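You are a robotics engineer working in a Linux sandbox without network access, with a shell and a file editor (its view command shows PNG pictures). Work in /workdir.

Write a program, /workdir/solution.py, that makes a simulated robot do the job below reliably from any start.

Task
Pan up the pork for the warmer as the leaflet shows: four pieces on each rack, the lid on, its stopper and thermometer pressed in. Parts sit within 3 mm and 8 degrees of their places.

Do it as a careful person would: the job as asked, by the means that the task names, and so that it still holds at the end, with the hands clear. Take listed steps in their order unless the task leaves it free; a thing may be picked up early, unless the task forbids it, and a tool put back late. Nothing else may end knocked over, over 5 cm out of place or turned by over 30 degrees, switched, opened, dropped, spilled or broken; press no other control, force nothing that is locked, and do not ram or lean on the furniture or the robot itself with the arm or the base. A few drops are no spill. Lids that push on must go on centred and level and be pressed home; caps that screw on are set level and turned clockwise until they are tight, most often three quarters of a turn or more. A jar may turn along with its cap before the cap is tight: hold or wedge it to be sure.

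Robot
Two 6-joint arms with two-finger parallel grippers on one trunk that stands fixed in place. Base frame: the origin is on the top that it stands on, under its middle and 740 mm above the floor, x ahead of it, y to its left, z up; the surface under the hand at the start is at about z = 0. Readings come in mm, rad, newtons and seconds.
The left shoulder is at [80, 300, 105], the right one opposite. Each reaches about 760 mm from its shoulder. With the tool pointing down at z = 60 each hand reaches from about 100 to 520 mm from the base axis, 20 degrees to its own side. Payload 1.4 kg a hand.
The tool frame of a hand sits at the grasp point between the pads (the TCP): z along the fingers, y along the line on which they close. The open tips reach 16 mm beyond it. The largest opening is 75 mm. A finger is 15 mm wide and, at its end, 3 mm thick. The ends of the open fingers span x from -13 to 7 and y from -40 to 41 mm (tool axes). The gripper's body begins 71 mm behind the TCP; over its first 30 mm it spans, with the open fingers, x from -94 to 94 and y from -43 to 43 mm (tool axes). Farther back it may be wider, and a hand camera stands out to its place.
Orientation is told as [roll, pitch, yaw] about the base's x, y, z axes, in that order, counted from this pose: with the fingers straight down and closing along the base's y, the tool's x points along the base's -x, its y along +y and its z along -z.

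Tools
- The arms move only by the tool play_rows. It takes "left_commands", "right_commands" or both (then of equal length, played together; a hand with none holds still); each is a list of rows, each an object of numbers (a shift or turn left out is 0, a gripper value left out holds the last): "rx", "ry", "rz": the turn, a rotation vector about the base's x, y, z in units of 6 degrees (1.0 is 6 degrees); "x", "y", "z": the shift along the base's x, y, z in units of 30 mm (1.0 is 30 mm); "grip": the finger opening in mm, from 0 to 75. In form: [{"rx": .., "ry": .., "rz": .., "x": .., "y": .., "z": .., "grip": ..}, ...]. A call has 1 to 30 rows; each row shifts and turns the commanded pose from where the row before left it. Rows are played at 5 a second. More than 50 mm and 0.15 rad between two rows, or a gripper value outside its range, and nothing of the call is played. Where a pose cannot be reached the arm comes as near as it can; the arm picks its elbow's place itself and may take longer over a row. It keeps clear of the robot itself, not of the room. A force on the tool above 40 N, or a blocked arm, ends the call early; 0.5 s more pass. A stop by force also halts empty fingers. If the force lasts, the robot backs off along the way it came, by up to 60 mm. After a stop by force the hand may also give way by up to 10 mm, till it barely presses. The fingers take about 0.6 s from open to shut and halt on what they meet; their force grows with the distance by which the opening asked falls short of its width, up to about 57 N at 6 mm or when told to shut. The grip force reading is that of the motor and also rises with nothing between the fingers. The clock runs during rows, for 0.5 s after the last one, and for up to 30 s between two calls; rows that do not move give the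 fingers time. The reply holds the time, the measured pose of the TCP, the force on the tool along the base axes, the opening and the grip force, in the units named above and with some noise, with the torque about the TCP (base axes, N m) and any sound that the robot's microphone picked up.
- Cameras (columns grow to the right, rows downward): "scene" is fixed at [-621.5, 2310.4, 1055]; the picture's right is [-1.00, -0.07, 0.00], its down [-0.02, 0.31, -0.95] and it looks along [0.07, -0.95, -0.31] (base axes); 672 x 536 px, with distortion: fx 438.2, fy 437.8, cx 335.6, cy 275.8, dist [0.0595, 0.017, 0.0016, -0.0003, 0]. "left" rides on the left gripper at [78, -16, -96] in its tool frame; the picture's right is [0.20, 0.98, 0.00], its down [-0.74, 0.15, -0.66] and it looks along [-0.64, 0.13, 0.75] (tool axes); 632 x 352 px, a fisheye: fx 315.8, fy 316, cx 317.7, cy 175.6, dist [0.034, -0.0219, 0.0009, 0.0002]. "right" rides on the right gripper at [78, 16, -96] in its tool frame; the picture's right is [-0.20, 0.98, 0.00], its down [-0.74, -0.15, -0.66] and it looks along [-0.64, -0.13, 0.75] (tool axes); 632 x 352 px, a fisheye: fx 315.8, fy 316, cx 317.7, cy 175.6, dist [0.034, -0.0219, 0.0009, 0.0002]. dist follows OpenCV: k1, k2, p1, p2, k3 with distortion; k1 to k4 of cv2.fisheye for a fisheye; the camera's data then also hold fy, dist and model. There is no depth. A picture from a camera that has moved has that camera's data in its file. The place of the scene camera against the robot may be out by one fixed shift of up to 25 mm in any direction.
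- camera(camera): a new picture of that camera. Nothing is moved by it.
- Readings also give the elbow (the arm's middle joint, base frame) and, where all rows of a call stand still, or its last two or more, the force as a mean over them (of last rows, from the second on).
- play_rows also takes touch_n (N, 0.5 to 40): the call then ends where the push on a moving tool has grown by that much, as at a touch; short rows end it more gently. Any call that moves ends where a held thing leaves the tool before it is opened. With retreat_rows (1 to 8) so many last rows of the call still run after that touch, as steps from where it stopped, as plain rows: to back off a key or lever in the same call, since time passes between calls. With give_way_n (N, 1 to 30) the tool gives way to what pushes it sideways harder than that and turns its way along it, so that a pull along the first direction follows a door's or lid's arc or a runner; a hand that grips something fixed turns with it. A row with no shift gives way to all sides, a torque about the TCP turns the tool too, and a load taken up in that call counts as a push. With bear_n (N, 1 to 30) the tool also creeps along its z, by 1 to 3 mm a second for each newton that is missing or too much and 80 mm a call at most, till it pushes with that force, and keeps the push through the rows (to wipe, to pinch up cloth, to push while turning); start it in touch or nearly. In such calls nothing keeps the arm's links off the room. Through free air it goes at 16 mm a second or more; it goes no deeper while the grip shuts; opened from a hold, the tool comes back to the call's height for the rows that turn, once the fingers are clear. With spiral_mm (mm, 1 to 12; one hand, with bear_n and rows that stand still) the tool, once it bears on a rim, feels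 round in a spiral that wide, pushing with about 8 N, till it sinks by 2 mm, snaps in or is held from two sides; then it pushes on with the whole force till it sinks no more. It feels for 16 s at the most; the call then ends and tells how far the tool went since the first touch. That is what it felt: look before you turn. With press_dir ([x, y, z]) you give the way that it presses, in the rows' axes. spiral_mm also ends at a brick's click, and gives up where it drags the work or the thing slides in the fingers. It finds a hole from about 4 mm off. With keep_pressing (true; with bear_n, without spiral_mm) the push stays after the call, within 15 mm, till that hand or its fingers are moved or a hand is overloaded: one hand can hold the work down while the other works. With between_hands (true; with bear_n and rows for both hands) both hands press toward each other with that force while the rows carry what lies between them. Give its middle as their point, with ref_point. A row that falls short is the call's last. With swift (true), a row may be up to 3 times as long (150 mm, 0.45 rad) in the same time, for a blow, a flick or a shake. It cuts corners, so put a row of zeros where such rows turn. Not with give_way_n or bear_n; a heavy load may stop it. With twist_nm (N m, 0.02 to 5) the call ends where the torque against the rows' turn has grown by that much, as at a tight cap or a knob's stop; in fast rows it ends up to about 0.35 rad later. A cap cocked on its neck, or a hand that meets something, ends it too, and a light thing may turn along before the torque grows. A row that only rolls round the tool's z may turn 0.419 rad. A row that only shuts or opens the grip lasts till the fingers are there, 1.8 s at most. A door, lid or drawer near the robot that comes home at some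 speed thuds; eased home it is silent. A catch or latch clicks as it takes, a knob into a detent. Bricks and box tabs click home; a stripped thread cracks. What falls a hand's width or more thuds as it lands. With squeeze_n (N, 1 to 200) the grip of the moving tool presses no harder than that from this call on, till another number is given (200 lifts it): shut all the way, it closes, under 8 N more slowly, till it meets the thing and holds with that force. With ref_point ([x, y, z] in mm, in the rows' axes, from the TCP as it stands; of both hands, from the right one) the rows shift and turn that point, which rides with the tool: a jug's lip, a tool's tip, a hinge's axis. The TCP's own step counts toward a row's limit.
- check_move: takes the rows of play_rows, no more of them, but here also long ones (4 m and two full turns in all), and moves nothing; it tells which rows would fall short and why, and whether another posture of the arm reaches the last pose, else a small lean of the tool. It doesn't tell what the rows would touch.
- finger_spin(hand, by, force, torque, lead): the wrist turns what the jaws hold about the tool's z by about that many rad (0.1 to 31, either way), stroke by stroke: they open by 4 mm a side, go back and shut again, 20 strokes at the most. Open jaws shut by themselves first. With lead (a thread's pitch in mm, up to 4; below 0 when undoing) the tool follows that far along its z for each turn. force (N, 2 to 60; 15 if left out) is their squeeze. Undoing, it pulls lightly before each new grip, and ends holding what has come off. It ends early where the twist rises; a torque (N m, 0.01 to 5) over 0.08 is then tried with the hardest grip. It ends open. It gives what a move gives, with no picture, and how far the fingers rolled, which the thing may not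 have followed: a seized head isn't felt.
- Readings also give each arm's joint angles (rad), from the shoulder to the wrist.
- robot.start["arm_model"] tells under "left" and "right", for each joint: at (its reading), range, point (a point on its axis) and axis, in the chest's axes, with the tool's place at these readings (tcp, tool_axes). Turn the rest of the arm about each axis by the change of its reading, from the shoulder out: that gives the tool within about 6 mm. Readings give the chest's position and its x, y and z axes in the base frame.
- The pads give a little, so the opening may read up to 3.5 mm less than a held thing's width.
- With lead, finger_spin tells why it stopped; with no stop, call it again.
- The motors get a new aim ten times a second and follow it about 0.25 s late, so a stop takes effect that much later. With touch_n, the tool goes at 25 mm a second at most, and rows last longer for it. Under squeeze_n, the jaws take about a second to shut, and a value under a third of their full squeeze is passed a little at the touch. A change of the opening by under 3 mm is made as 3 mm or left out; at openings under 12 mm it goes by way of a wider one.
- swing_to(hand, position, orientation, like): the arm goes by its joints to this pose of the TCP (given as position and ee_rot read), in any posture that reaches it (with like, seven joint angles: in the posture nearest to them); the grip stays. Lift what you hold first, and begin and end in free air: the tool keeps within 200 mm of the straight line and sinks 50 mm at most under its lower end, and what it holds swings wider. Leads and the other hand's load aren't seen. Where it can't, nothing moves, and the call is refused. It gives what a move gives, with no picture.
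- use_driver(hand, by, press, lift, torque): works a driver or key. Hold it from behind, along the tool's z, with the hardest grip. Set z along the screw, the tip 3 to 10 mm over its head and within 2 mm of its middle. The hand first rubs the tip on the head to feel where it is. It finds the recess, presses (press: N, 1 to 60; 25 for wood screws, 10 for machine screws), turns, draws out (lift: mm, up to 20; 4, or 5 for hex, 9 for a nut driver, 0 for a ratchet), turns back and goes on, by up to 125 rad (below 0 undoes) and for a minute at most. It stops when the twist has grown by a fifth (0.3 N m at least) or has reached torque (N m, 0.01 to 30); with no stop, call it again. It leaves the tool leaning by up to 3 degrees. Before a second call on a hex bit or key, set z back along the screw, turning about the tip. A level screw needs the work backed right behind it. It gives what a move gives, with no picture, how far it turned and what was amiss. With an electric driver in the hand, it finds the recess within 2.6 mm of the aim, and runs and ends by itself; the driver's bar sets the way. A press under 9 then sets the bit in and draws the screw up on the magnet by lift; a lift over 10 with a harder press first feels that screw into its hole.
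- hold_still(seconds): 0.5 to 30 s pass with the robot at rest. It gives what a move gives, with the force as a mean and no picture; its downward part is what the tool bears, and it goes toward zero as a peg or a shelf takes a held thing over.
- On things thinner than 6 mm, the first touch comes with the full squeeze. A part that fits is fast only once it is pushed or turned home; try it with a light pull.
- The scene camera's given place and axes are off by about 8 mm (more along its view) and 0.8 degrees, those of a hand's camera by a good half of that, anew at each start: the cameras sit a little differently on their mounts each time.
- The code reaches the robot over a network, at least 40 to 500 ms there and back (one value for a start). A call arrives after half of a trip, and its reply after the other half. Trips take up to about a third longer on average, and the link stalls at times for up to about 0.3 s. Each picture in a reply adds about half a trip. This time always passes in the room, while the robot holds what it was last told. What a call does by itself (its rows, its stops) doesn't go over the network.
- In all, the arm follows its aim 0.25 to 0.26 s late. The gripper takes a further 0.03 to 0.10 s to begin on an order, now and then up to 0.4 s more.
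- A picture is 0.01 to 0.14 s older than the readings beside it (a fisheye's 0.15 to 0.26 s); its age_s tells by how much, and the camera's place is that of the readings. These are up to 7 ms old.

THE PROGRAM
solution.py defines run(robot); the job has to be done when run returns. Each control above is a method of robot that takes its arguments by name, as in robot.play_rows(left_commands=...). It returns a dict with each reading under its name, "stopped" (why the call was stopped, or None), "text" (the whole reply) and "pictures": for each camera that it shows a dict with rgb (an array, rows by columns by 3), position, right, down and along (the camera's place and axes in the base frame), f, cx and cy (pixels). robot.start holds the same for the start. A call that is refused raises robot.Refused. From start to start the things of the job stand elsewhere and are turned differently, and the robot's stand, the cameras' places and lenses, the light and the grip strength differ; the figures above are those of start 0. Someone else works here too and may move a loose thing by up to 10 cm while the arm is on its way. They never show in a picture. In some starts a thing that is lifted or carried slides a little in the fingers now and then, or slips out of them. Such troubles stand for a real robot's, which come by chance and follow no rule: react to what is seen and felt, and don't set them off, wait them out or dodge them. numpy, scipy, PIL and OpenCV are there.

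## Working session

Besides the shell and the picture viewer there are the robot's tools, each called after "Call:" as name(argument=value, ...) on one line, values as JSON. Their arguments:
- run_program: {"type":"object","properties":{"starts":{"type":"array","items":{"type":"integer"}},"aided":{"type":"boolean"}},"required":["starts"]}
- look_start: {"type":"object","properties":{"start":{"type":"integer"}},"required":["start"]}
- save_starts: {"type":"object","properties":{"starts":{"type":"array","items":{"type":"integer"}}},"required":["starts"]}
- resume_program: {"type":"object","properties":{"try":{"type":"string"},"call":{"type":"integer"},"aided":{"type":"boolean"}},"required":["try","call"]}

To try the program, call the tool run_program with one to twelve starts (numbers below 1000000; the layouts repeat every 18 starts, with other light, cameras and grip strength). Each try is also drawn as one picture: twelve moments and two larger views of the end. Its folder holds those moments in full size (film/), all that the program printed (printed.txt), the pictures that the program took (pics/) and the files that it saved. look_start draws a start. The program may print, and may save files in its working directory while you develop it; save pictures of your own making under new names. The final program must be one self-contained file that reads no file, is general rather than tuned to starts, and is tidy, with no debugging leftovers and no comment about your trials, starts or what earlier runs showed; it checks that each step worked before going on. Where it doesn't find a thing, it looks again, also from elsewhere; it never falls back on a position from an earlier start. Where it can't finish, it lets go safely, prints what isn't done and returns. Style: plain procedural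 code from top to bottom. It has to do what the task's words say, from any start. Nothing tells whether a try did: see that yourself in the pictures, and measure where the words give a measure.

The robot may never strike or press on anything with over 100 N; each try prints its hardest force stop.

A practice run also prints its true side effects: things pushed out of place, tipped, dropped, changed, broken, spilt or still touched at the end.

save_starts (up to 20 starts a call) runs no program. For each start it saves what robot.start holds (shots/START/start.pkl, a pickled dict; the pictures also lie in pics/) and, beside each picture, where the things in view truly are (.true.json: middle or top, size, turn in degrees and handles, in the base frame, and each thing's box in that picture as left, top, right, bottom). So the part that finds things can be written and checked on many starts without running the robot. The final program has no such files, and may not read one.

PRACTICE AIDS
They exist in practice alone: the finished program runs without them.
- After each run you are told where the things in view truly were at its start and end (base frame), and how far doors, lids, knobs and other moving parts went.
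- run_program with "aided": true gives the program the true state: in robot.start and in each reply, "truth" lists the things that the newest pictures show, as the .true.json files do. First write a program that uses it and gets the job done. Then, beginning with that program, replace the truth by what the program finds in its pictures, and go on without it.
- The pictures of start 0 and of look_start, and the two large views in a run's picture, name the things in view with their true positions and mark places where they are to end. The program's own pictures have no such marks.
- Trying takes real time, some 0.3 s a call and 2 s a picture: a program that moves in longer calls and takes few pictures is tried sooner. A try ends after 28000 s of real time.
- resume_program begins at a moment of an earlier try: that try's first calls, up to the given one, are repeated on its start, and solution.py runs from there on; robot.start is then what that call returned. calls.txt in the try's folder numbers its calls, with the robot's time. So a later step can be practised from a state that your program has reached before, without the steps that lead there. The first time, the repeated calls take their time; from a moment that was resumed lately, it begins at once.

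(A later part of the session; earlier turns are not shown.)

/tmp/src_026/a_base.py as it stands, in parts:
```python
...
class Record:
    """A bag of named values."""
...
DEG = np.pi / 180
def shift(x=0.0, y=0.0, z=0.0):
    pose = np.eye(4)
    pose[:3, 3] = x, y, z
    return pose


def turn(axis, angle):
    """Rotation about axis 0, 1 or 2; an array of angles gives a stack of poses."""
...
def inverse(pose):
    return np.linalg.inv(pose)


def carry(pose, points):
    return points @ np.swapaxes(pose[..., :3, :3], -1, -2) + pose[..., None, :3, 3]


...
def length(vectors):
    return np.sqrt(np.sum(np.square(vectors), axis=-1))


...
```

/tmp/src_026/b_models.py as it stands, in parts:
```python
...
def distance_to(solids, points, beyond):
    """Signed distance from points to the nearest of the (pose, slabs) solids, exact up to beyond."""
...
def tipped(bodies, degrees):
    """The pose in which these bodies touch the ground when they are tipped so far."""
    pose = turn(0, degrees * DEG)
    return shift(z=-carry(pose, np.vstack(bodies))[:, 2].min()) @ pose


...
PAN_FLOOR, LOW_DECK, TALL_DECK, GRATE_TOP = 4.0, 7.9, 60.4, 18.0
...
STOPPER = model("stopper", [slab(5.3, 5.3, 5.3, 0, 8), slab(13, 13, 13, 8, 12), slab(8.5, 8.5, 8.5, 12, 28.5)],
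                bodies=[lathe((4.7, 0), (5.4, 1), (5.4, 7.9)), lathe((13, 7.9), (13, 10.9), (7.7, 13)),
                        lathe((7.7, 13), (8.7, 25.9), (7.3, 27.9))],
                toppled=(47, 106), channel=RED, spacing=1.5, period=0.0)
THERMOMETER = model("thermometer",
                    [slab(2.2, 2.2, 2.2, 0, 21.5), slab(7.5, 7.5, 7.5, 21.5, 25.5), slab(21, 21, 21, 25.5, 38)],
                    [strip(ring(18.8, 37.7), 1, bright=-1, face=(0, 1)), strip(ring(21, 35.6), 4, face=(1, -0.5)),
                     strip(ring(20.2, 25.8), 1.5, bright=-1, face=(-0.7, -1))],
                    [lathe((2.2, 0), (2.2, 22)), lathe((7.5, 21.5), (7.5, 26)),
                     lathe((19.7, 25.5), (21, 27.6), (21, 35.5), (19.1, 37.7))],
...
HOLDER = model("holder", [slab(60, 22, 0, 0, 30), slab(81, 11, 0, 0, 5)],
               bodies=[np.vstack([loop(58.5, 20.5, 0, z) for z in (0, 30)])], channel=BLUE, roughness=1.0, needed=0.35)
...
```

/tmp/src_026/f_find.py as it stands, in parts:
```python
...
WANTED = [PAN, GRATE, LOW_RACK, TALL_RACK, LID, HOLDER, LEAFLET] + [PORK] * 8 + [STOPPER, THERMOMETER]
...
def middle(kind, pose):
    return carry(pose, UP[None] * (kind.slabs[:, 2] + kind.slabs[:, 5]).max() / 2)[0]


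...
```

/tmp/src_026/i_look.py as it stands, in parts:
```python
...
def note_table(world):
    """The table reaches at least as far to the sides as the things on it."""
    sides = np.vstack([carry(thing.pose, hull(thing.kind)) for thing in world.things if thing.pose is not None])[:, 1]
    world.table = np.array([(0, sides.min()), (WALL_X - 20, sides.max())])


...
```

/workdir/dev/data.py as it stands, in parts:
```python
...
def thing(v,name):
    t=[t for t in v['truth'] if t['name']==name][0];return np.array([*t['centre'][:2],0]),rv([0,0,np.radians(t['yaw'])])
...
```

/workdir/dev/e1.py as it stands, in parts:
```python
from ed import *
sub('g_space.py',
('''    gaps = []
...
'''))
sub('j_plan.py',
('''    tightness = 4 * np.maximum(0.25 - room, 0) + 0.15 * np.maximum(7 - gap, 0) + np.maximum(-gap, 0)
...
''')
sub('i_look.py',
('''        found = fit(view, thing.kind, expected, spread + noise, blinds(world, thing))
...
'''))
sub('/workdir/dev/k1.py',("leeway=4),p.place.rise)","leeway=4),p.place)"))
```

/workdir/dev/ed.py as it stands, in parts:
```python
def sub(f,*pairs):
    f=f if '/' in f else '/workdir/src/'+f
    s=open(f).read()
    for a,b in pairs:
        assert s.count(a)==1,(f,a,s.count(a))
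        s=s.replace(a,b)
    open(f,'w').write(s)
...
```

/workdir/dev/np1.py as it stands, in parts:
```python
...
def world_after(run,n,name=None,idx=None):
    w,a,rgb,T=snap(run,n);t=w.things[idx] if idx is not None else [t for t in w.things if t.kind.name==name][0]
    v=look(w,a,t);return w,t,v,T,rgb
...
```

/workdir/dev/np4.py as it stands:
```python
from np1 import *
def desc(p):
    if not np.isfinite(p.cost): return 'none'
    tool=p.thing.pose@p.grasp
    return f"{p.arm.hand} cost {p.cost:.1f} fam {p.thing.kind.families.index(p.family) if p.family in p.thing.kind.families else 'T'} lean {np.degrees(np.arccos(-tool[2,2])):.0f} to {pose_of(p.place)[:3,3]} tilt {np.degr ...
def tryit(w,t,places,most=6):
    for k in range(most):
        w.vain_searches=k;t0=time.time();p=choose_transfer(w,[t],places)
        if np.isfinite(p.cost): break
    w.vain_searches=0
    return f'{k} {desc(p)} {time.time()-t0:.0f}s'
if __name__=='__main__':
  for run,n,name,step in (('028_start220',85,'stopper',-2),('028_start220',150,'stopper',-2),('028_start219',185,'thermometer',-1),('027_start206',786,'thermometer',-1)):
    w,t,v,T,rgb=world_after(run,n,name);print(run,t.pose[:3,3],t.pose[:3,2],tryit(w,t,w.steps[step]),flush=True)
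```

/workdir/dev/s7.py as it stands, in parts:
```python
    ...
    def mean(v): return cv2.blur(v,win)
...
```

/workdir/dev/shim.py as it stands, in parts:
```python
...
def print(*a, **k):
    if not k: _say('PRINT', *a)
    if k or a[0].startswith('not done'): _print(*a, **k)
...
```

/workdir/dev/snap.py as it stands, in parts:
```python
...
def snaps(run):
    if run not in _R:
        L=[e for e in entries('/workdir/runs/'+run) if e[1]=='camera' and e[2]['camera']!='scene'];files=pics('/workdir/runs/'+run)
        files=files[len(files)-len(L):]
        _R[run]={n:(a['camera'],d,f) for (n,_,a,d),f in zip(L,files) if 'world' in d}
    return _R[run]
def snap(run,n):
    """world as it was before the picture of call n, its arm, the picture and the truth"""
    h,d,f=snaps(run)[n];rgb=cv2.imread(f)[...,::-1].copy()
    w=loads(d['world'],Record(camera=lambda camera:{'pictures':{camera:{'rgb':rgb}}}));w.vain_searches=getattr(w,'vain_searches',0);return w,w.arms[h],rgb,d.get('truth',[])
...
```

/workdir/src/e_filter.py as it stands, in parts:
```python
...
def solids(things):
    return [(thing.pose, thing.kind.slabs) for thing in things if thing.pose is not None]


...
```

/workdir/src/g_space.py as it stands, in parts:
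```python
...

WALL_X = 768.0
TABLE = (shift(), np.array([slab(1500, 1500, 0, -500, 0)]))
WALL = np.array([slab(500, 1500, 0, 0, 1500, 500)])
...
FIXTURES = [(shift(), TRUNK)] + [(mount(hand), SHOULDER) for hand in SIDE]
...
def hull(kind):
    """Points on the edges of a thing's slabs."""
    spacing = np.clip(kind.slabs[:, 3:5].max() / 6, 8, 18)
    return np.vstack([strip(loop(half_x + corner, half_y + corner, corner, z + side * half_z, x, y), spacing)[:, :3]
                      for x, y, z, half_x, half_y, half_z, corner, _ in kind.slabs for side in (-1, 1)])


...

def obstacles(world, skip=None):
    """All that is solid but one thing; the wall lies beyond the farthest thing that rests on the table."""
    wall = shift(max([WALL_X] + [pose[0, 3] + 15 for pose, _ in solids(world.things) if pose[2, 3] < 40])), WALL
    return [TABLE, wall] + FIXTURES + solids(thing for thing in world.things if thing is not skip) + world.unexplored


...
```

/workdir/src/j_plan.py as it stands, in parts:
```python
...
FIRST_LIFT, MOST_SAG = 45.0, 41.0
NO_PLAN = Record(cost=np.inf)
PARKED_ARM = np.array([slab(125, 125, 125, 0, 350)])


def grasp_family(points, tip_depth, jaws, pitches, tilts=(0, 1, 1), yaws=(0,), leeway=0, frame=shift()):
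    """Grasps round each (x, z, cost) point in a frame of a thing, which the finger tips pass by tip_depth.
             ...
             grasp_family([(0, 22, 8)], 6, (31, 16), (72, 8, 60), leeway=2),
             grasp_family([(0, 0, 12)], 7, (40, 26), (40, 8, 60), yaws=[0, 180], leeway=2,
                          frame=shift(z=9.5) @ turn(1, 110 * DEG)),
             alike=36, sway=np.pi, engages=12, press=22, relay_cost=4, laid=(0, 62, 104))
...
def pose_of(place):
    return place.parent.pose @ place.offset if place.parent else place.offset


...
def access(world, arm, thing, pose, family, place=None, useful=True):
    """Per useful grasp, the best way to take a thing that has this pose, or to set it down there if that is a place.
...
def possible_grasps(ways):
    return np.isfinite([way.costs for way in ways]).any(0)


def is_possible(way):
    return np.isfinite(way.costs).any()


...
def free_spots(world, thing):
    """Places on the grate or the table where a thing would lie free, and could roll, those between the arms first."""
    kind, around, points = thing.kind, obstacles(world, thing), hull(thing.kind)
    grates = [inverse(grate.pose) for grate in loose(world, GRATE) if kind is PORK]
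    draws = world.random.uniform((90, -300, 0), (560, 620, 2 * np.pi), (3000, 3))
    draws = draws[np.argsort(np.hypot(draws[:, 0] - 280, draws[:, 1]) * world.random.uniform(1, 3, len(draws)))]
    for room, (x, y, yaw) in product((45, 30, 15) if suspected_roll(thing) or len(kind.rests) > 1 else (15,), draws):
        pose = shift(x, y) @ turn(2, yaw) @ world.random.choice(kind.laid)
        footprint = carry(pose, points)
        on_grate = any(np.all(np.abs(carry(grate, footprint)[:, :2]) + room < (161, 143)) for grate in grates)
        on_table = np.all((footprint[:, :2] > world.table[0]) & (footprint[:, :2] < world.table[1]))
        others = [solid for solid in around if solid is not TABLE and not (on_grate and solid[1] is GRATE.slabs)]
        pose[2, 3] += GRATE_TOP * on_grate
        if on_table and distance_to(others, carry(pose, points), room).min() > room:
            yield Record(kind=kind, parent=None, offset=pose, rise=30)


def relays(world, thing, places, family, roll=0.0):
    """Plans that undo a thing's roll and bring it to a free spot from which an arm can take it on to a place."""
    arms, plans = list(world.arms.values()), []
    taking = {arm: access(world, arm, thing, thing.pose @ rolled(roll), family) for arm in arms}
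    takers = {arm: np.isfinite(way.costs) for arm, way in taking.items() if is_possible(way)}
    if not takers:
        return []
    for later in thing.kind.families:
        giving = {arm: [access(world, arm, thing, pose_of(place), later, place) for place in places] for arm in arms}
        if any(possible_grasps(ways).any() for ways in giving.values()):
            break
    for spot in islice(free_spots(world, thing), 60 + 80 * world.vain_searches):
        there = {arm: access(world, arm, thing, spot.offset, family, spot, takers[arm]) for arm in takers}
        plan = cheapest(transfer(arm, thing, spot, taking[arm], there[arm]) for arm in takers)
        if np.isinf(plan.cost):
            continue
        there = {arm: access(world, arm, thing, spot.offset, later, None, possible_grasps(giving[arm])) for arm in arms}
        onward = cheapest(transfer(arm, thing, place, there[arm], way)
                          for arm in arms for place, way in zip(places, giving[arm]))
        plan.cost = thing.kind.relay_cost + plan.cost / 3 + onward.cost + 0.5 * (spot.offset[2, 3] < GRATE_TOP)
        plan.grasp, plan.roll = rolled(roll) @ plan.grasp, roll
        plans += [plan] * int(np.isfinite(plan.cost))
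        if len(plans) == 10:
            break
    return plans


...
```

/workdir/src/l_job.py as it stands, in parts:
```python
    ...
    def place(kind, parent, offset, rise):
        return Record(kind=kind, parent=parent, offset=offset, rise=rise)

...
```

```bash
cd /workdir; cat > /tmp/e5.py <<'EOF'
import sys; sys.path.insert(0,'/workdir/dev')
from ed import *
sub('g_space.py',("WALL_X = 768.0\n","NEAREST_WALL, HOLDER_TO_WALL = 740.0, 256.0\n"),
('''    """All that is solid but one thing; the wall lies beyond the farthest thing that rests on the table."""
    wall = shift(max([WALL_X] + [pose[0, 3] + 15 for pose, _ in solids(world.things) if pose[2, 3] < 40])), WALL
    return [TABLE, wall] + FIXTURES + solids(thing for thing in world.things if thing is not skip) + world.unexplored
''','''    others = solids(thing for thing in world.things if thing is not skip)
    return [TABLE, (shift(wall_x(world)), WALL)] + FIXTURES + others + world.unexplored
'''),
('''def obstacles(world, skip=None):
''','''def wall_x(world):
    """Where the wall stands: behind the holder, which is bolted to the table, and near till that has been found."""
    holder = world.things[WANTED.index(HOLDER)]
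    return NEAREST_WALL if holder.pose is None else holder.pose[0, 3] + HOLDER_TO_WALL


def obstacles(world, skip=None):
'''))
sub('i_look.py',("(WALL_X - 20, sides.max())","(wall_x(world) - 20, sides.max())"))
EOF
python3 /tmp/e5.py; cat > dev/sg4.py <<'EOF'
from np4 import *
w,a,rgb,T=snap('031_start232',sorted(snaps('031_start232'))[-1]);s=one(w,STOPPER);th=one(w,THERMOMETER);s.place=th.place=None;th.pose=None
print(one(w,HOLDER).pose[:2,3])
fl=shift(z=9.5)@turn(1,110*DEG)
F={'0':STOPPER.families[0],'k':STOPPER.families[2],'f':STOPPER.families[3],
 'g':grasp_family([(0, 0, 12)], 4, (38, 26), (48, 8, 60), yaws=[-15,0,15,165,180,195],leeway=2,frame=fl),
 'e':grasp_family([(0, 0, 12)], 4, (40, 28), (0, 1, 60),(15,15,10), yaws=[-15,0,15,165,180,195],leeway=2,frame=shift(z=14)@turn(0,np.pi/2))}
r=np.random.default_rng(1);starts=[(576,15),(605,-57),(588,-56),(597,-90),(612,28),(634,-79),(630,-16),(630,20)]
N=0;tot={}
for rest in (2,1):
  rows=[]
  while len(rows)<60:
    a=r.uniform(0,7);p=np.array(starts[r.integers(len(starts))])+r.uniform(50,100)*np.array([np.cos(a),np.sin(a)])
    pose=shift(*p)@turn(2,r.uniform(0,7))@STOPPER.rests[rest];pose[:2,3]+=p-middle(STOPPER,pose)[:2]
    if distance_to(obstacles(w,s)[1:],carry(pose,hull(STOPPER)),30).min()<15: continue
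    row=[]
    for vs in (0,4):
        w.vain_searches=vs
        row.append([any(is_possible(access(w,arm,s,pose,f)) for arm in w.arms.values()) for f in F.values()])
    rows.append(row)
    if not np.any(row[1][:3]): print(p.round(),round(np.hypot(p[0]-60,300-abs(p[1]))),round(np.degrees(np.arctan2(pose[1,2],pose[0,2]))),[''.join(k if o else '.' for k,o in zip(F,x)) for x in row],flush=True)
  R=np.array(rows)
  for i in (0,1): print('rest',rest,'vs',i,'now',R[:,i,:3].any(1).mean().round(2),'with g',R[:,i,[0,1,3]].any(1).mean().round(2),'with g,e',R[:,i,[0,1,3,4]].any(1).mean().round(2))
EOF
OMP_NUM_THREADS=1 python3 dev/sg4.py
```

```text
[531.5 -34.3]
[673. -79.] 651 94 ['....e', '...ge']
[650.  50.] 641 -108 ['...ge', '...ge']
[652. -31.] 650 -13 ['...g.', '...g.']
[ 681. -116.] 648 -57 ['...ge', '...ge']
[ 724. -106.] 691 99 ['.....', '.....']
[723.  34.] 715 175 ['.....', '.....']
[670. -97.] 643 -24 ['...g.', '...g.']
[714. -96.] 685 -125 ['.....', '...g.']
[714.  -4.] 717 111 ['.....', '.....']
[666. -61.] 651 -63 ['....e', '...ge']
[668.  65.] 652 67 ['....e', '...ge']
[678.  61.] 662 -109 ['....e', '...ge']
[660. -58.] 647 89 ['...g.', '...g.']
[697.  59.] 681 -140 ['.....', '.....']
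[688. -58.] 673 115 ['.....', '...g.']
[668. -25.] 667 -36 ['.....', '...g.']
[690. -60.] 674 -13 ['.....', '...g.']
[684.  36.] 677 54 ['.....', '....e']
[688. -72.] 668 -3 ['.....', '.....']
[687. -76.] 666 -65 ['....e', '...ge']
[682.  81.] 659 46 ['.....', '...ge']
[672.  75.] 652 46 ['...ge', '...ge']
[664.  35.] 660 -134 ['.....', '...g.']
rest 2 vs 0 now 0.6 with g 0.72 with g,e 0.8
rest 2 vs 1 now 0.62 with g 0.9 with g,e 0.92
[682.  46.] 672 21 ['...g.', '...ge']
[691. -57.] 676 -35 ['.....', '....e']
[712. -72.] 691 -11 ['.....', '.....']
[691. -21.] 690 20 ['.....', '.....']
[699.  35.] 692 -19 ['.....', '.....']
rest 1 vs 0 now 0.92 with g 0.93 with g,e 0.93
rest 1 vs 1 now 0.92 with g 0.93 with g,e 0.95
```

```bash
cd /workdir; cat > /tmp/e6.py <<'EOF'
import sys; sys.path.insert(0,'/workdir/dev')
from ed import *
sub('j_plan.py',('''             grasp_family([(0, 0, 12)], 7, (40, 26), (40, 8, 60), yaws=[0, 180], leeway=2,
''','''             grasp_family([(0, 0, 12)], 4, (38, 26), (48, 8, 60), yaws=[0, 180, -15, 15, 165, 195], leeway=2,
'''))
EOF
python3 /tmp/e6.py; cat > dev/sg5.py <<'EOF'
from np4 import *
w,t,v,T,rgb=world_after('031_start226',724,'stopper');print(tryit(w,t,w.steps[-2]))
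w,a,rgb,T=snap('031_start232',sorted(snaps('031_start232'))[-1]);s=one(w,THERMOMETER);s.place=None
F=dict(enumerate(THERMOMETER.families))
F['s']=grasp_family([(0, 0, 20)], 5, (24, 4.4), (48, 4, 60), yaws=[0,180,-15,15,165,195], leeway=2,frame=shift(z=7) @ turn(1, 102 * DEG))
r=np.random.default_rng(1);starts=[(614,-78),(613,30),(573,-183),(544,45),(660,-154),(618,14),(704,78),(719,-25),(673,26),(605,15),(616,-77)]
for rest in (3,2,1):
  rows=[]
  while len(rows)<40:
    a=r.uniform(0,7);p=np.array(starts[r.integers(len(starts))])+r.uniform(30,100)*np.array([np.cos(a),np.sin(a)])
    pose=shift(*p)@turn(2,r.uniform(0,7))@THERMOMETER.rests[rest];pose[:2,3]+=p-middle(THERMOMETER,pose)[:2]
    if distance_to(obstacles(w,s)[1:],carry(pose,hull(THERMOMETER)),30).min()<15: continue
    row=[]
    for vs in (0,4):
        w.vain_searches=vs
        row.append([any(is_possible(access(w,arm,s,pose,f)) for arm in w.arms.values()) for f in F.values()])
    rows.append(row)
    if not np.any(row[1][:6]): print(p.round(),round(np.hypot(p[0]-60,300-abs(p[1]))),round(np.degrees(np.arctan2(pose[1,2],pose[0,2]))),[''.join(str(k) if o else '.' for k,o in zip(F,x)) for x in row],flush=True)
  R=np.array(rows)
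  for i in (0,1): print('rest',rest,'vs',i,'now',R[:,i,:6].any(1).mean().round(2),'with s',R[:,i].any(1).mean().round(2))
EOF
OMP_NUM_THREADS=1 python3 dev/sg5.py
```

```text
5 none 10s
[688. -16.] 689 -148 ['......s', '......s']
[751.  37.] 739 111 ['.......', '.......']
[698.  -6.] 703 -63 ['.......', '.......']
rest 3 vs 0 now 0.9 with s 0.95
rest 3 vs 1 now 0.92 with s 0.95
[756.  55.] 738 135 ['.......', '.......']
rest 2 vs 0 now 0.98 with s 0.98
rest 2 vs 1 now 0.98 with s 0.98
[738. 151.] 694 68 ['.......', '.......']
rest 1 vs 0 now 0.88 with s 0.88
rest 1 vs 1 now 0.98 with s 0.98
```

```bash
cd /workdir; cat > dev/np7.py <<'EOF'
from np4 import *
w,t,v,T,rgb=world_after('031_start226',724,'stopper')
kind=t.kind;arm=w.arms['right'];f=kind.families[3];place=w.steps[-2][0]
for vs in (0,2,4,5):
  w.vain_searches=vs
  taking=access(w,arm,t,t.pose,f);ok=np.isfinite(taking.costs);ax=inverse(f.poses[ok])[:,:3,2]
  print(vs,'take',ok.sum(),np.degrees(np.arctan2(ax[:,0],-ax[:,2])),ax[:,1],taking.costs[ok])
  if not ok.any(): continue
  for later in kind.families:
    giving={a:[access(w,a,t,pose_of(place),later,place)] for a in w.arms.values()};print([possible_grasps(g).sum() for g in giving.values()])
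    if any(possible_grasps(g).any() for g in giving.values()): break
  for deg in (62,104,115):
    kind.laid=[tipped(kind.bodies,deg)];n=a=b=c=0;t0=time.time()
    for spot in islice(free_spots(w,t),30):
        put=is_possible(access(w,arm,t,spot.offset,f,spot,ok))
        on=any(is_possible(access(w,x,t,spot.offset,later,None,possible_grasps(giving[x]))) for x in w.arms.values())
        a+=put;b+=on;c+=put and on
    print(deg,'put',a,'on',b,'both',c,round(time.time()-t0,1),flush=True)
EOF
OMP_NUM_THREADS=1 python3 dev/np7.py
```

```text
0 take 1 [-150.6] [0.2] [8.2]
[np.int64(6), np.int64(3)]
62 put 0 on 10 both 0 2.5
104 put 3 on 0 both 0 1.7
115 put 11 on 0 both 0 1.7
2 take 2 [-158.6 -150.6] [0.2 0.2] [6.1 6.6]
[np.int64(6), np.int64(3)]
62 put 0 on 25 both 0 2.5
104 put 9 on 0 both 0 2.0
115 put 8 on 0 both 0 1.8
4 take 2 [-158.6 -150.6] [0.2 0.2] [5.1 6.6]
[np.int64(6), np.int64(3)]
62 put 0 on 18 both 0 2.3
104 put 10 on 0 both 0 1.9
115 put 10 on 0 both 0 1.9
5 take 2 [-158.6 -150.6] [0.2 0.2] [5.1 6.6]
[np.int64(6), np.int64(3)]
62 put 0 on 18 both 0 2.4
104 put 8 on 0 both 0 2.0
115 put 15 on 0 both 0 2.1
```

```bash
cd /workdir; cat > /tmp/e7.py <<'EOF'
import sys; sys.path.insert(0,'/workdir/dev')
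from ed import *
sub('j_plan.py',("NO_PLAN = Record(cost=np.inf)\n","NO_PLAN = Record(cost=np.inf)\nBETWEEN_THE_ARMS = np.array([280, 0])\n"),
("draws[np.argsort(np.hypot(draws[:, 0] - 280, draws[:, 1]) * world.random.uniform(1, 3, len(draws)))]",
 "draws[np.argsort(length(draws[:, :2] - BETWEEN_THE_ARMS) * world.random.uniform(1, 3, len(draws)))]"),
('''to a free spot from which an arm can take it on to a place."""
    arms, plans = list(world.arms.values()), []
''','''to a free spot from which an arm can take it on to a place.

    Once searches have found no such spot, a remote thing is brought nearer all the same.
    """
    arms, plans = list(world.arms.values()), []
    remote = world.vain_searches > 1 and length(thing.pose[:2, 3] - BETWEEN_THE_ARMS) > 250
'''),
('''                          for arm in arms for place, way in zip(places, giving[arm]))
        plan.cost = thing.kind.relay_cost + plan.cost / 3 + onward.cost + 0.5 * (spot.offset[2, 3] < GRATE_TOP)
''','''                          for arm in arms for place, way in zip(places, giving[arm])).cost
        if remote and np.isinf(onward):
            onward = 30 + length(spot.offset[:2, 3] - BETWEEN_THE_ARMS) / 30
        plan.cost = thing.kind.relay_cost + plan.cost / 3 + onward + 0.5 * (spot.offset[2, 3] < GRATE_TOP)
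'''))
EOF
python3 /tmp/e7.py; cat > dev/np8.py <<'EOF'
from np4 import *
w,t,v,T,rgb=world_after('031_start226',724,'stopper');print(tryit(w,t,w.steps[-2]))
for yaw in range(0,360,60):
    t.pose=shift(300,20)@turn(2,yaw*DEG)@STOPPER.rests[2];print(yaw,tryit(w,t,w.steps[-2]),flush=True)
EOF
OMP_NUM_THREADS=1 python3 dev/np8.py; awk 'length>120' src/*.py; CAP=2700 dev/mk.sh 031_start226 724
```

```text
2 right cost 45.8 fam 3 lean 45 to [398.3  49.2  15.3] tilt 104 4s
0 0 right cost 12.5 fam 3 lean 28 to [445.  115.5   7.8] tilt 62 5s
60 0 right cost 11.2 fam 3 lean 25 to [392.2  34.1   7.8] tilt 62 6s
120 5 none 3s
180 5 none 3s
240 5 none 3s
300 0 right cost 12.3 fam 1 lean 50 to [119.  -55.7   7.8] tilt 62 3s
```

```bash
cd /workdir; wc -l src/*.py; cat dev/np8.py; cat dev/np7.py; cat dev/mk.sh
```

```text
   183 src/a_base.py
   162 src/b_models.py
   170 src/c_fit.py
    73 src/d_search.py
   291 src/e_filter.py
   179 src/f_find.py
    88 src/f_roll.py
   134 src/g_space.py
   145 src/h_move.py
   270 src/i_look.py
   276 src/j_plan.py
   235 src/k_handle.py
   112 src/l_job.py
  2318 total
from np4 import *
w,t,v,T,rgb=world_after('031_start226',724,'stopper');print(tryit(w,t,w.steps[-2]))
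for yaw in range(0,360,60):
    t.pose=shift(300,20)@turn(2,yaw*DEG)@STOPPER.rests[2];print(yaw,tryit(w,t,w.steps[-2]),flush=True)
from np4 import *
w,t,v,T,rgb=world_after('031_start226',724,'stopper')
kind=t.kind;arm=w.arms['right'];f=kind.families[3];place=w.steps[-2][0]
for vs in (0,2,4,5):
  w.vain_searches=vs
  taking=access(w,arm,t,t.pose,f);ok=np.isfinite(taking.costs);ax=inverse(f.poses[ok])[:,:3,2]
  print(vs,'take',ok.sum(),np.degrees(np.arctan2(ax[:,0],-ax[:,2])),ax[:,1],taking.costs[ok])
  if not ok.any(): continue
  for later in kind.families:
    giving={a:[access(w,a,t,pose_of(place),later,place)] for a in w.arms.values()};print([possible_grasps(g).sum() for g in giving.values()])
    if any(possible_grasps(g).any() for g in giving.values()): break
  for deg in (62,104,115):
    kind.laid=[tipped(kind.bodies,deg)];n=a=b=c=0;t0=time.time()
    for spot in islice(free_spots(w,t),30):
        put=is_possible(access(w,arm,t,spot.offset,f,spot,ok))
        on=any(is_possible(access(w,x,t,spot.offset,later,None,possible_grasps(giving[x]))) for x in w.arms.values())
        a+=put;b+=on;c+=put and on
    print(deg,'put',a,'on',b,'both',c,round(time.time()-t0,1),flush=True)
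#!/bin/bash
# [MODE=x] mk.sh [run call] : development build;  mk.sh final : clean build
cd /workdir
cat src/[a-y]_*.py > solution.py
[ "$1" = final ] && exit
cat dev/shim.py >> solution.py
[ -n "$1" ] && sed -i "s|^_RESUME = None|_RESUME = ('/workdir/runs/$1', $2)|" solution.py
[ -n "$CAP" ] && sed -i "s|^_CAP = .*|_CAP = $CAP|" solution.py
[ -n "$MODE" ] && sed -i "s|^_MODE = None|_MODE = '$MODE'|" solution.py
python3 -c "import solution"
```

```bash
cd /workdir; cat src/j_plan.py
```

```text
# ------------------------------------------------------------------ grasps and plans

BACKED_OFF = shift(15, 0, -65)
FIRST_LIFT, MOST_SAG = 45.0, 41.0
NO_PLAN = Record(cost=np.inf)
BETWEEN_THE_ARMS = np.array([280, 0])
PARKED_ARM = np.array([slab(125, 125, 125, 0, 350)])


def grasp_family(points, tip_depth, jaws, pitches, tilts=(0, 1, 1), yaws=(0,), leeway=0, frame=shift()):
    """Grasps round each (x, z, cost) point in a frame of a thing, which the finger tips pass by tip_depth.

    jaws are the openings before and in the grip.  The hand pitches about the line on which it closes and
    tilts across it; both are given in degrees as the largest angle, the step, and the angle that counts as
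    one unit of cost.  Gaps may be leeway mm tighter than usual.
    """
    poses, costs = [], []
    pitch_range, tilt_range = (np.arange(-most, most + 1, step) for most, step, _ in (pitches, tilts))
    for (x, z, cost), yaw, pitch, tilt in product(points, yaws, pitch_range, tilt_range):
        beyond = np.clip((tip_depth - 6 * abs(np.sin(pitch * DEG))) / np.cos(pitch * DEG), 3.5, 14)
        attitude = turn(2, yaw * DEG) @ turn(0, tilt * DEG) @ turn(1, pitch * DEG) @ FINGERS_DOWN
        poses.append(frame @ shift(x, 0, z) @ attitude @ shift(z=beyond - 16))
        costs.append(cost + (pitch / pitches[2]) ** 2 + abs(tilt) / tilts[2])
    return Record(poses=np.array(poses), costs=np.array(costs), opening=jaws[0], width=jaws[1], leeway=leeway)


def tab_grasps(deck):
    return (grasp_family([(0, deck + 22, 0)], 12, (36, 4), (48, 4, 40), yaws=[90]),
            grasp_family([(0, deck + 24, 10)], 10, (24, 4), (56, 2, 40), (6, 6, 3), yaws=[90], leeway=3))


def set_handling(kind, *families, alike=2, squeeze=200, sway=12 * DEG, engages=8, press=0, accuracy=1.4,
                 relay_cost=2.5, laid=None):
    """How a kind is held, the usual grasps first; it is alike in so many headings and may sway so far on the way.

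    It meets its place from the height engages, is pressed in with press newtons and has to sit within accuracy.
    Putting it down on the way costs relay_cost; it is then let go at one of the tilts laid.
    """
    vars(kind).update(families=families, turns=turn(2, np.arange(alike) * 2 * np.pi / alike), squeeze=squeeze,
                      sway=sway, engages=engages, press=press, accuracy=accuracy, relay_cost=relay_cost,
                      laid=[tipped(kind.bodies, degrees) for degrees in laid] if laid else [shift()])


set_handling(PORK, grasp_family([(0, 20, 0)], 10.5, (56, 42), (50, 10, 40), (10, 10, 8)),
             grasp_family([(0, 20, 4), (0, 26, 4.5), (0, 30, 6), (-15, 26, 6), (15, 26, 6)], 10.5, (50, 42),
                          (50, 10, 40), (30, 10, 12)),
             grasp_family([(0, 22, 12), (0, 26, 12)], 7, (49, 42), (40, 20, 40), (45, 15, 30), leeway=3),
             squeeze=25, sway=np.pi)
TIPPING = grasp_family([(0, PORK_AXIS, 0)], 7, (55, 42), (40, 10, 30), (24, 48, 60), leeway=1.5)
TIPPING_ANGLE = 48 * DEG
set_handling(LOW_RACK, *tab_grasps(LOW_DECK))
set_handling(TALL_RACK, *tab_grasps(TALL_DECK))
set_handling(LID, grasp_family([(0, HANDLE_Z, 0)], 14, (44, 12), (49, 7, 50), (49, 7, 60), yaws=[0, 180]),
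             grasp_family([(0, HANDLE_Z, 10)], 12, (32, 12), (52, 8, 50), (52, 8, 60), yaws=[0, 180], leeway=2),
             alike=1, engages=14, accuracy=3.2)
set_handling(STOPPER, grasp_family([(0, 22, 0)], 7, (31, 16), (56, 4, 30)),
             grasp_family([(0, 22, 4)], 6, (26, 16), (60, 4, 30), leeway=3),
             grasp_family([(0, 22, 8)], 6, (31, 16), (72, 8, 60), leeway=2),
             grasp_family([(0, 0, 12)], 4, (38, 26), (48, 8, 60), yaws=[0, 180, -15, 15, 165, 195], leeway=2,
                          frame=shift(z=9.5) @ turn(1, 110 * DEG)),
             alike=36, sway=np.pi, engages=12, press=22, relay_cost=4, laid=(0, 62, 104))
set_handling(THERMOMETER, grasp_family([(0, 32, 0), (0, 35, 1)], 5, (58, 42), (56, 4, 40)),
             grasp_family([(0, 32, 4)], 8, (58, 42), (56, 4, 40), (16, 8, 8)),
             grasp_family([(0, 14, 6)], 5, (36, 12), (0, 1, 1), (30, 15, 5), yaws=[0, 180],
                          frame=shift(z=33) @ turn(0, np.pi / 2)),
             grasp_family([(0, 33, 10)], 6, (51, 42), (60, 4, 40), (8, 8, 8), leeway=3),
             grasp_family([(0, 30, 14)], 5, (54, 42), (144, 3, 90), leeway=2),
             grasp_family([(0, 0, 20)], 5, (24, 4.4), (24, 3, 60), yaws=[0, 180], leeway=2,
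                          frame=shift(z=7) @ turn(1, 126 * DEG)),
             alike=36, sway=np.pi, engages=25, press=18, relay_cost=8, laid=(56, 81, 97))


def pose_of(place):
    return place.parent.pose @ place.offset if place.parent else place.offset


def stroke_costs(arm, strokes, around, opening, wanted, leeway):
    """What tight joints and tight gaps make strokes of four tool poses cost; infinite where they can't be made."""
    costs = np.full(wanted.shape, np.inf)
    joints = joints_for(arm, strokes[wanted])
    room, gap = joint_room(joints).min(1), np.zeros(len(joints))
    reached = room > max(0.05 - leeway / 100, 0.01)
    gap[reached] = clearance(arm, joints[reached].reshape(-1, 6), around, opening).reshape(-1, 4).min(1)
    tightness = (4 * np.maximum(0.25 - room, 0) + 10 * np.maximum(0.65 - joints[..., 2].min(1), 0)
                 + 0.15 * np.maximum(7 - gap, 0) + np.maximum(-gap, 0))
    costs[wanted] = np.where(reached & (gap > 0.5 - leeway), tightness, np.inf)
    return costs


def stroke(pose, step):
    return np.array([nudge(pose, share * step) for share in np.linspace(0, 1, 4)])


def force_costs(arm, tools, push, opening):
    """The cost of a push, or of a pull if negative: it grows as the wrist yields, and is high if the robot refuses."""
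    joints = joints_for(arm, tools)
    aims = braced(arm, joints, push + weight(arm))
    here, there = (links(arm.hand, angles)[..., 6, :3, 3] for angles in (joints, aims))
    possible = can_be_commanded(arm, aims, opening) & (there[..., 2] - here[..., 2] < MOST_SAG)
    return 3 * length(aims - joints) + 5 * ~possible


def ways_up(arm, kind, pose, around, rise):
    """The strokes by which a thing may leave a pose, each with its cost and the cheapest first.

    With a rise it must go straight up by so much, and may tip a little where the wrist can't keep it level.
    Without, it may go aslant, toward the arm or out from under something.
    """
    inward, across = unit(np.array([(mount(arm.hand) - pose)[:3, 3], pose[:3, 1]]) * [1, 1, 0])
    if rise:
        return [(tip / 4, stroke(pose, np.r_[rise * (1 + tip / 60) * UP, tip * DEG * np.cross(UP, inward)]))
                for tip in (0, 7, 12)]
    ways, points = [], hull(kind)
    for slant in (np.zeros(3), 0.4 * inward, 0.9 * inward, 0.5 * across, -0.5 * across):
        poses = stroke(pose, np.r_[FIRST_LIFT * (UP + slant), 0, 0, 0])
        gap = distance_to(around, carry(poses[1:], points), 4).min()
        if gap > 3 or not slant.any():
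            ways.append((length(slant) + np.clip(1 - gap, 0, 2), poses))
    return sorted(ways, key=lambda way: way[0])


def access(world, arm, thing, pose, family, place=None, useful=True):
    """Per useful grasp, the best way to take a thing that has this pose, or to set it down there if that is a place.

    Each search for a plan that has just found none allows somewhat tighter gaps.
    """
    kind, around = thing.kind, obstacles(world, thing) + [(mount(other_arm(world, arm).hand), PARKED_ARM)]
    turns, grasps, leeway = kind.turns, family.poses, family.leeway + world.vain_searches / 2
    tools = pose @ turns[:, None] @ grasps
    balls = hand_balls(arm, family.opening)
    gaps = distance_to([(shift(), kind.slabs)], carry(grasps, balls[:, 1:4]), 20) - balls[:, 4]
    fits = useful & (gaps > -3 * leeway).all(1)
    backing = tools[:, :, None] @ stroke(shift(), difference(BACKED_OFF, shift()))
    costs = stroke_costs(arm, backing, around, family.opening, np.tile(fits, (len(turns), 1)), leeway)
    reached, push = np.isfinite(costs), kind.press if place and place.parent and kind.press else -9.81 * kind.mass
    costs[reached] += 2 * like_failures(arm, tools[reached]) + force_costs(arm, tools[reached], push, family.width)
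    lifts, lift_costs = np.zeros(costs.shape + (4, 4)), np.full(costs.shape, np.inf)
    for cost, poses in ways_up(arm, kind, pose, around, place and place.rise):
        wanted, lift = np.isfinite(costs) & np.isinf(lift_costs), poses @ inverse(pose)
        lifts[wanted] = lift[-1]
        lifted = lift @ tools[:, :, None]
        lift_costs[wanted] = cost + stroke_costs(arm, lifted, around, family.width, wanted, leeway)[wanted]
    best = (costs + lift_costs).argmin(0), np.arange(len(grasps))
    return Record(family=family, costs=(costs + lift_costs)[best], turns=turns[best[0]], lifts=lifts[best],
                  joints=np.nan_to_num(solve_joints(arm.hand, tools[best])))


def transfer(arm, thing, place, taking, giving):
    family = taking.family
    costs = family.costs + taking.costs + giving.costs + np.sum((giving.joints - taking.joints)[:, 3:] ** 2, 1) / 12
    best = costs.argmin()
    return Record(arm=arm, thing=thing, place=place, cost=costs[best], lift=taking.lifts[best], family=family,
                  grasp=taking.turns[best] @ family.poses[best], roll=0.0)


def possible_grasps(ways):
    return np.isfinite([way.costs for way in ways]).any(0)


def is_possible(way):
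    return np.isfinite(way.costs).any()


def loose(world, kind):
    return [thing for thing in world.things if thing.kind is kind and not thing.place and thing.pose is not None]


def cheapest(plans):
    return min(plans, key=lambda plan: plan.cost, default=NO_PLAN)


def free_spots(world, thing):
    """Places on the grate or the table where a thing would lie free, and could roll, those between the arms first."""
    kind, around, points = thing.kind, obstacles(world, thing), hull(thing.kind)
    grates = [inverse(grate.pose) for grate in loose(world, GRATE) if kind is PORK]
    draws = world.random.uniform((90, -300, 0), (560, 620, 2 * np.pi), (3000, 3))
    draws = draws[np.argsort(length(draws[:, :2] - BETWEEN_THE_ARMS) * world.random.uniform(1, 3, len(draws)))]
    for room, (x, y, yaw) in product((45, 30, 15) if suspected_roll(thing) or len(kind.rests) > 1 else (15,), draws):
        pose = shift(x, y) @ turn(2, yaw) @ world.random.choice(kind.laid)
        footprint = carry(pose, points)
        on_grate = any(np.all(np.abs(carry(grate, footprint)[:, :2]) + room < (161, 143)) for grate in grates)
        on_table = np.all((footprint[:, :2] > world.table[0]) & (footprint[:, :2] < world.table[1]))
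        others = [solid for solid in around if solid is not TABLE and not (on_grate and solid[1] is GRATE.slabs)]
        pose[2, 3] += GRATE_TOP * on_grate
        if on_table and distance_to(others, carry(pose, points), room).min() > room:
            yield Record(kind=kind, parent=None, offset=pose, rise=30)


def relays(world, thing, places, family, roll=0.0):
    """Plans that undo a thing's roll and bring it to a free spot from which an arm can take it on to a place.

    Once searches have found no such spot, a remote thing is brought nearer all the same.
    """
    arms, plans = list(world.arms.values()), []
    remote = world.vain_searches > 1 and length(thing.pose[:2, 3] - BETWEEN_THE_ARMS) > 250
    taking = {arm: access(world, arm, thing, thing.pose @ rolled(roll), family) for arm in arms}
    takers = {arm: np.isfinite(way.costs) for arm, way in taking.items() if is_possible(way)}
    if not takers:
        return []
    for later in thing.kind.families:
        giving = {arm: [access(world, arm, thing, pose_of(place), later, place) for place in places] for arm in arms}
        if any(possible_grasps(ways).any() for ways in giving.values()):
            break
    for spot in islice(free_spots(world, thing), 60 + 80 * world.vain_searches):
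        there = {arm: access(world, arm, thing, spot.offset, family, spot, takers[arm]) for arm in takers}
        plan = cheapest(transfer(arm, thing, spot, taking[arm], there[arm]) for arm in takers)
        if np.isinf(plan.cost):
            continue
        there = {arm: access(world, arm, thing, spot.offset, later, None, possible_grasps(giving[arm])) for arm in arms}
        onward = cheapest(transfer(arm, thing, place, there[arm], way)
                          for arm in arms for place, way in zip(places, giving[arm])).cost
        if remote and np.isinf(onward):
            onward = 30 + length(spot.offset[:2, 3] - BETWEEN_THE_ARMS) / 30
        plan.cost = thing.kind.relay_cost + plan.cost / 3 + onward + 0.5 * (spot.offset[2, 3] < GRATE_TOP)
        plan.grasp, plan.roll = rolled(roll) @ plan.grasp, roll
        plans += [plan] * int(np.isfinite(plan.cost))
        if len(plans) == 10:
            break
    return plans


def choose_transfer(world, things, places):
    """The best way to get one of these things to one of these places, or to a spot on the way there."""
    kind, plans = things[0].kind, []
    for family in kind.families:
        if cheapest(plans).cost < family.costs.min() + 2.5:
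            break
        effort = dict.fromkeys(things, np.inf)
        for arm in world.arms.values():
            taking = {thing: access(world, arm, thing, thing.pose, family) for thing in things}
            effort = {thing: min(effort[thing], (family.costs + taking[thing].costs).min()) for thing in things}
            for place in places:
                giving = access(world, arm, things[0], pose_of(place), family, place, possible_grasps(taking.values()))
                plans += [transfer(arm, thing, place, taking[thing], giving) for thing in things]
        if cheapest(plans).cost > family.costs.min() + kind.relay_cost + 1:
            plans += relays(world, min(things, key=effort.get), places, family)
    return cheapest(plans)


def clearing(world, thing):
    """Plans that take the loose part which lies closest to a thing out of the way."""
    points = carry(thing.pose, hull(thing.kind))
    gaps = {(other, place): distance_to(solids([other]), points, 80).min() for step in world.steps for place in step[:1]
            for other in loose(world, place.kind) if other is not thing and place.parent.pose is not None}
    return [plan for other, place in sorted(gaps, key=gaps.get)[:1] if gaps[other, place] < 80
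            for plan in relays(world, other, [place], other.kind.families[0])]


def ways_forward(world, things, places):
    """Plans toward getting one of these things to one of these places: for upright ones first, then for rolled ones."""
    upright = [thing for thing in things if not suspected_roll(thing)]
    checked = [thing for thing in upright if thing.checked]
    for choice in filter(None, (checked, [thing for thing in upright if thing not in checked])):
        yield choose_transfer(world, choice, places)
    doubtful = [thing for thing in things if suspected_roll(thing)]
    for thing in doubtful:
        yield cheapest(relays(world, thing, places, TIPPING, suspected_roll(thing) * TIPPING_ANGLE))
    for family, thing in product(PORK.families, doubtful):
        yield cheapest(relays(world, thing, places, family))


def choose_lid_heading(world, seat):
    """The lid fits either way round: take the way in which it and then its fittings are easiest to put on."""
    places, costs = [seat] + [step[0] for step in world.steps if step[0].parent.kind is LID], []
    for offset in (seat.offset, seat.offset @ turn(2, np.pi)):
        memory, seat.offset, total = remember(world), offset, 0.0
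        for place in places:
            for thing in loose(world, place.kind):
                total += min(choose_transfer(world, [thing], [place]).cost, 100)
                thing.pose = pose_of(place)
        recall(world, memory)
        costs.append(total)
    if costs[0] < costs[1]:
        seat.offset = seat.offset @ turn(2, np.pi)
```

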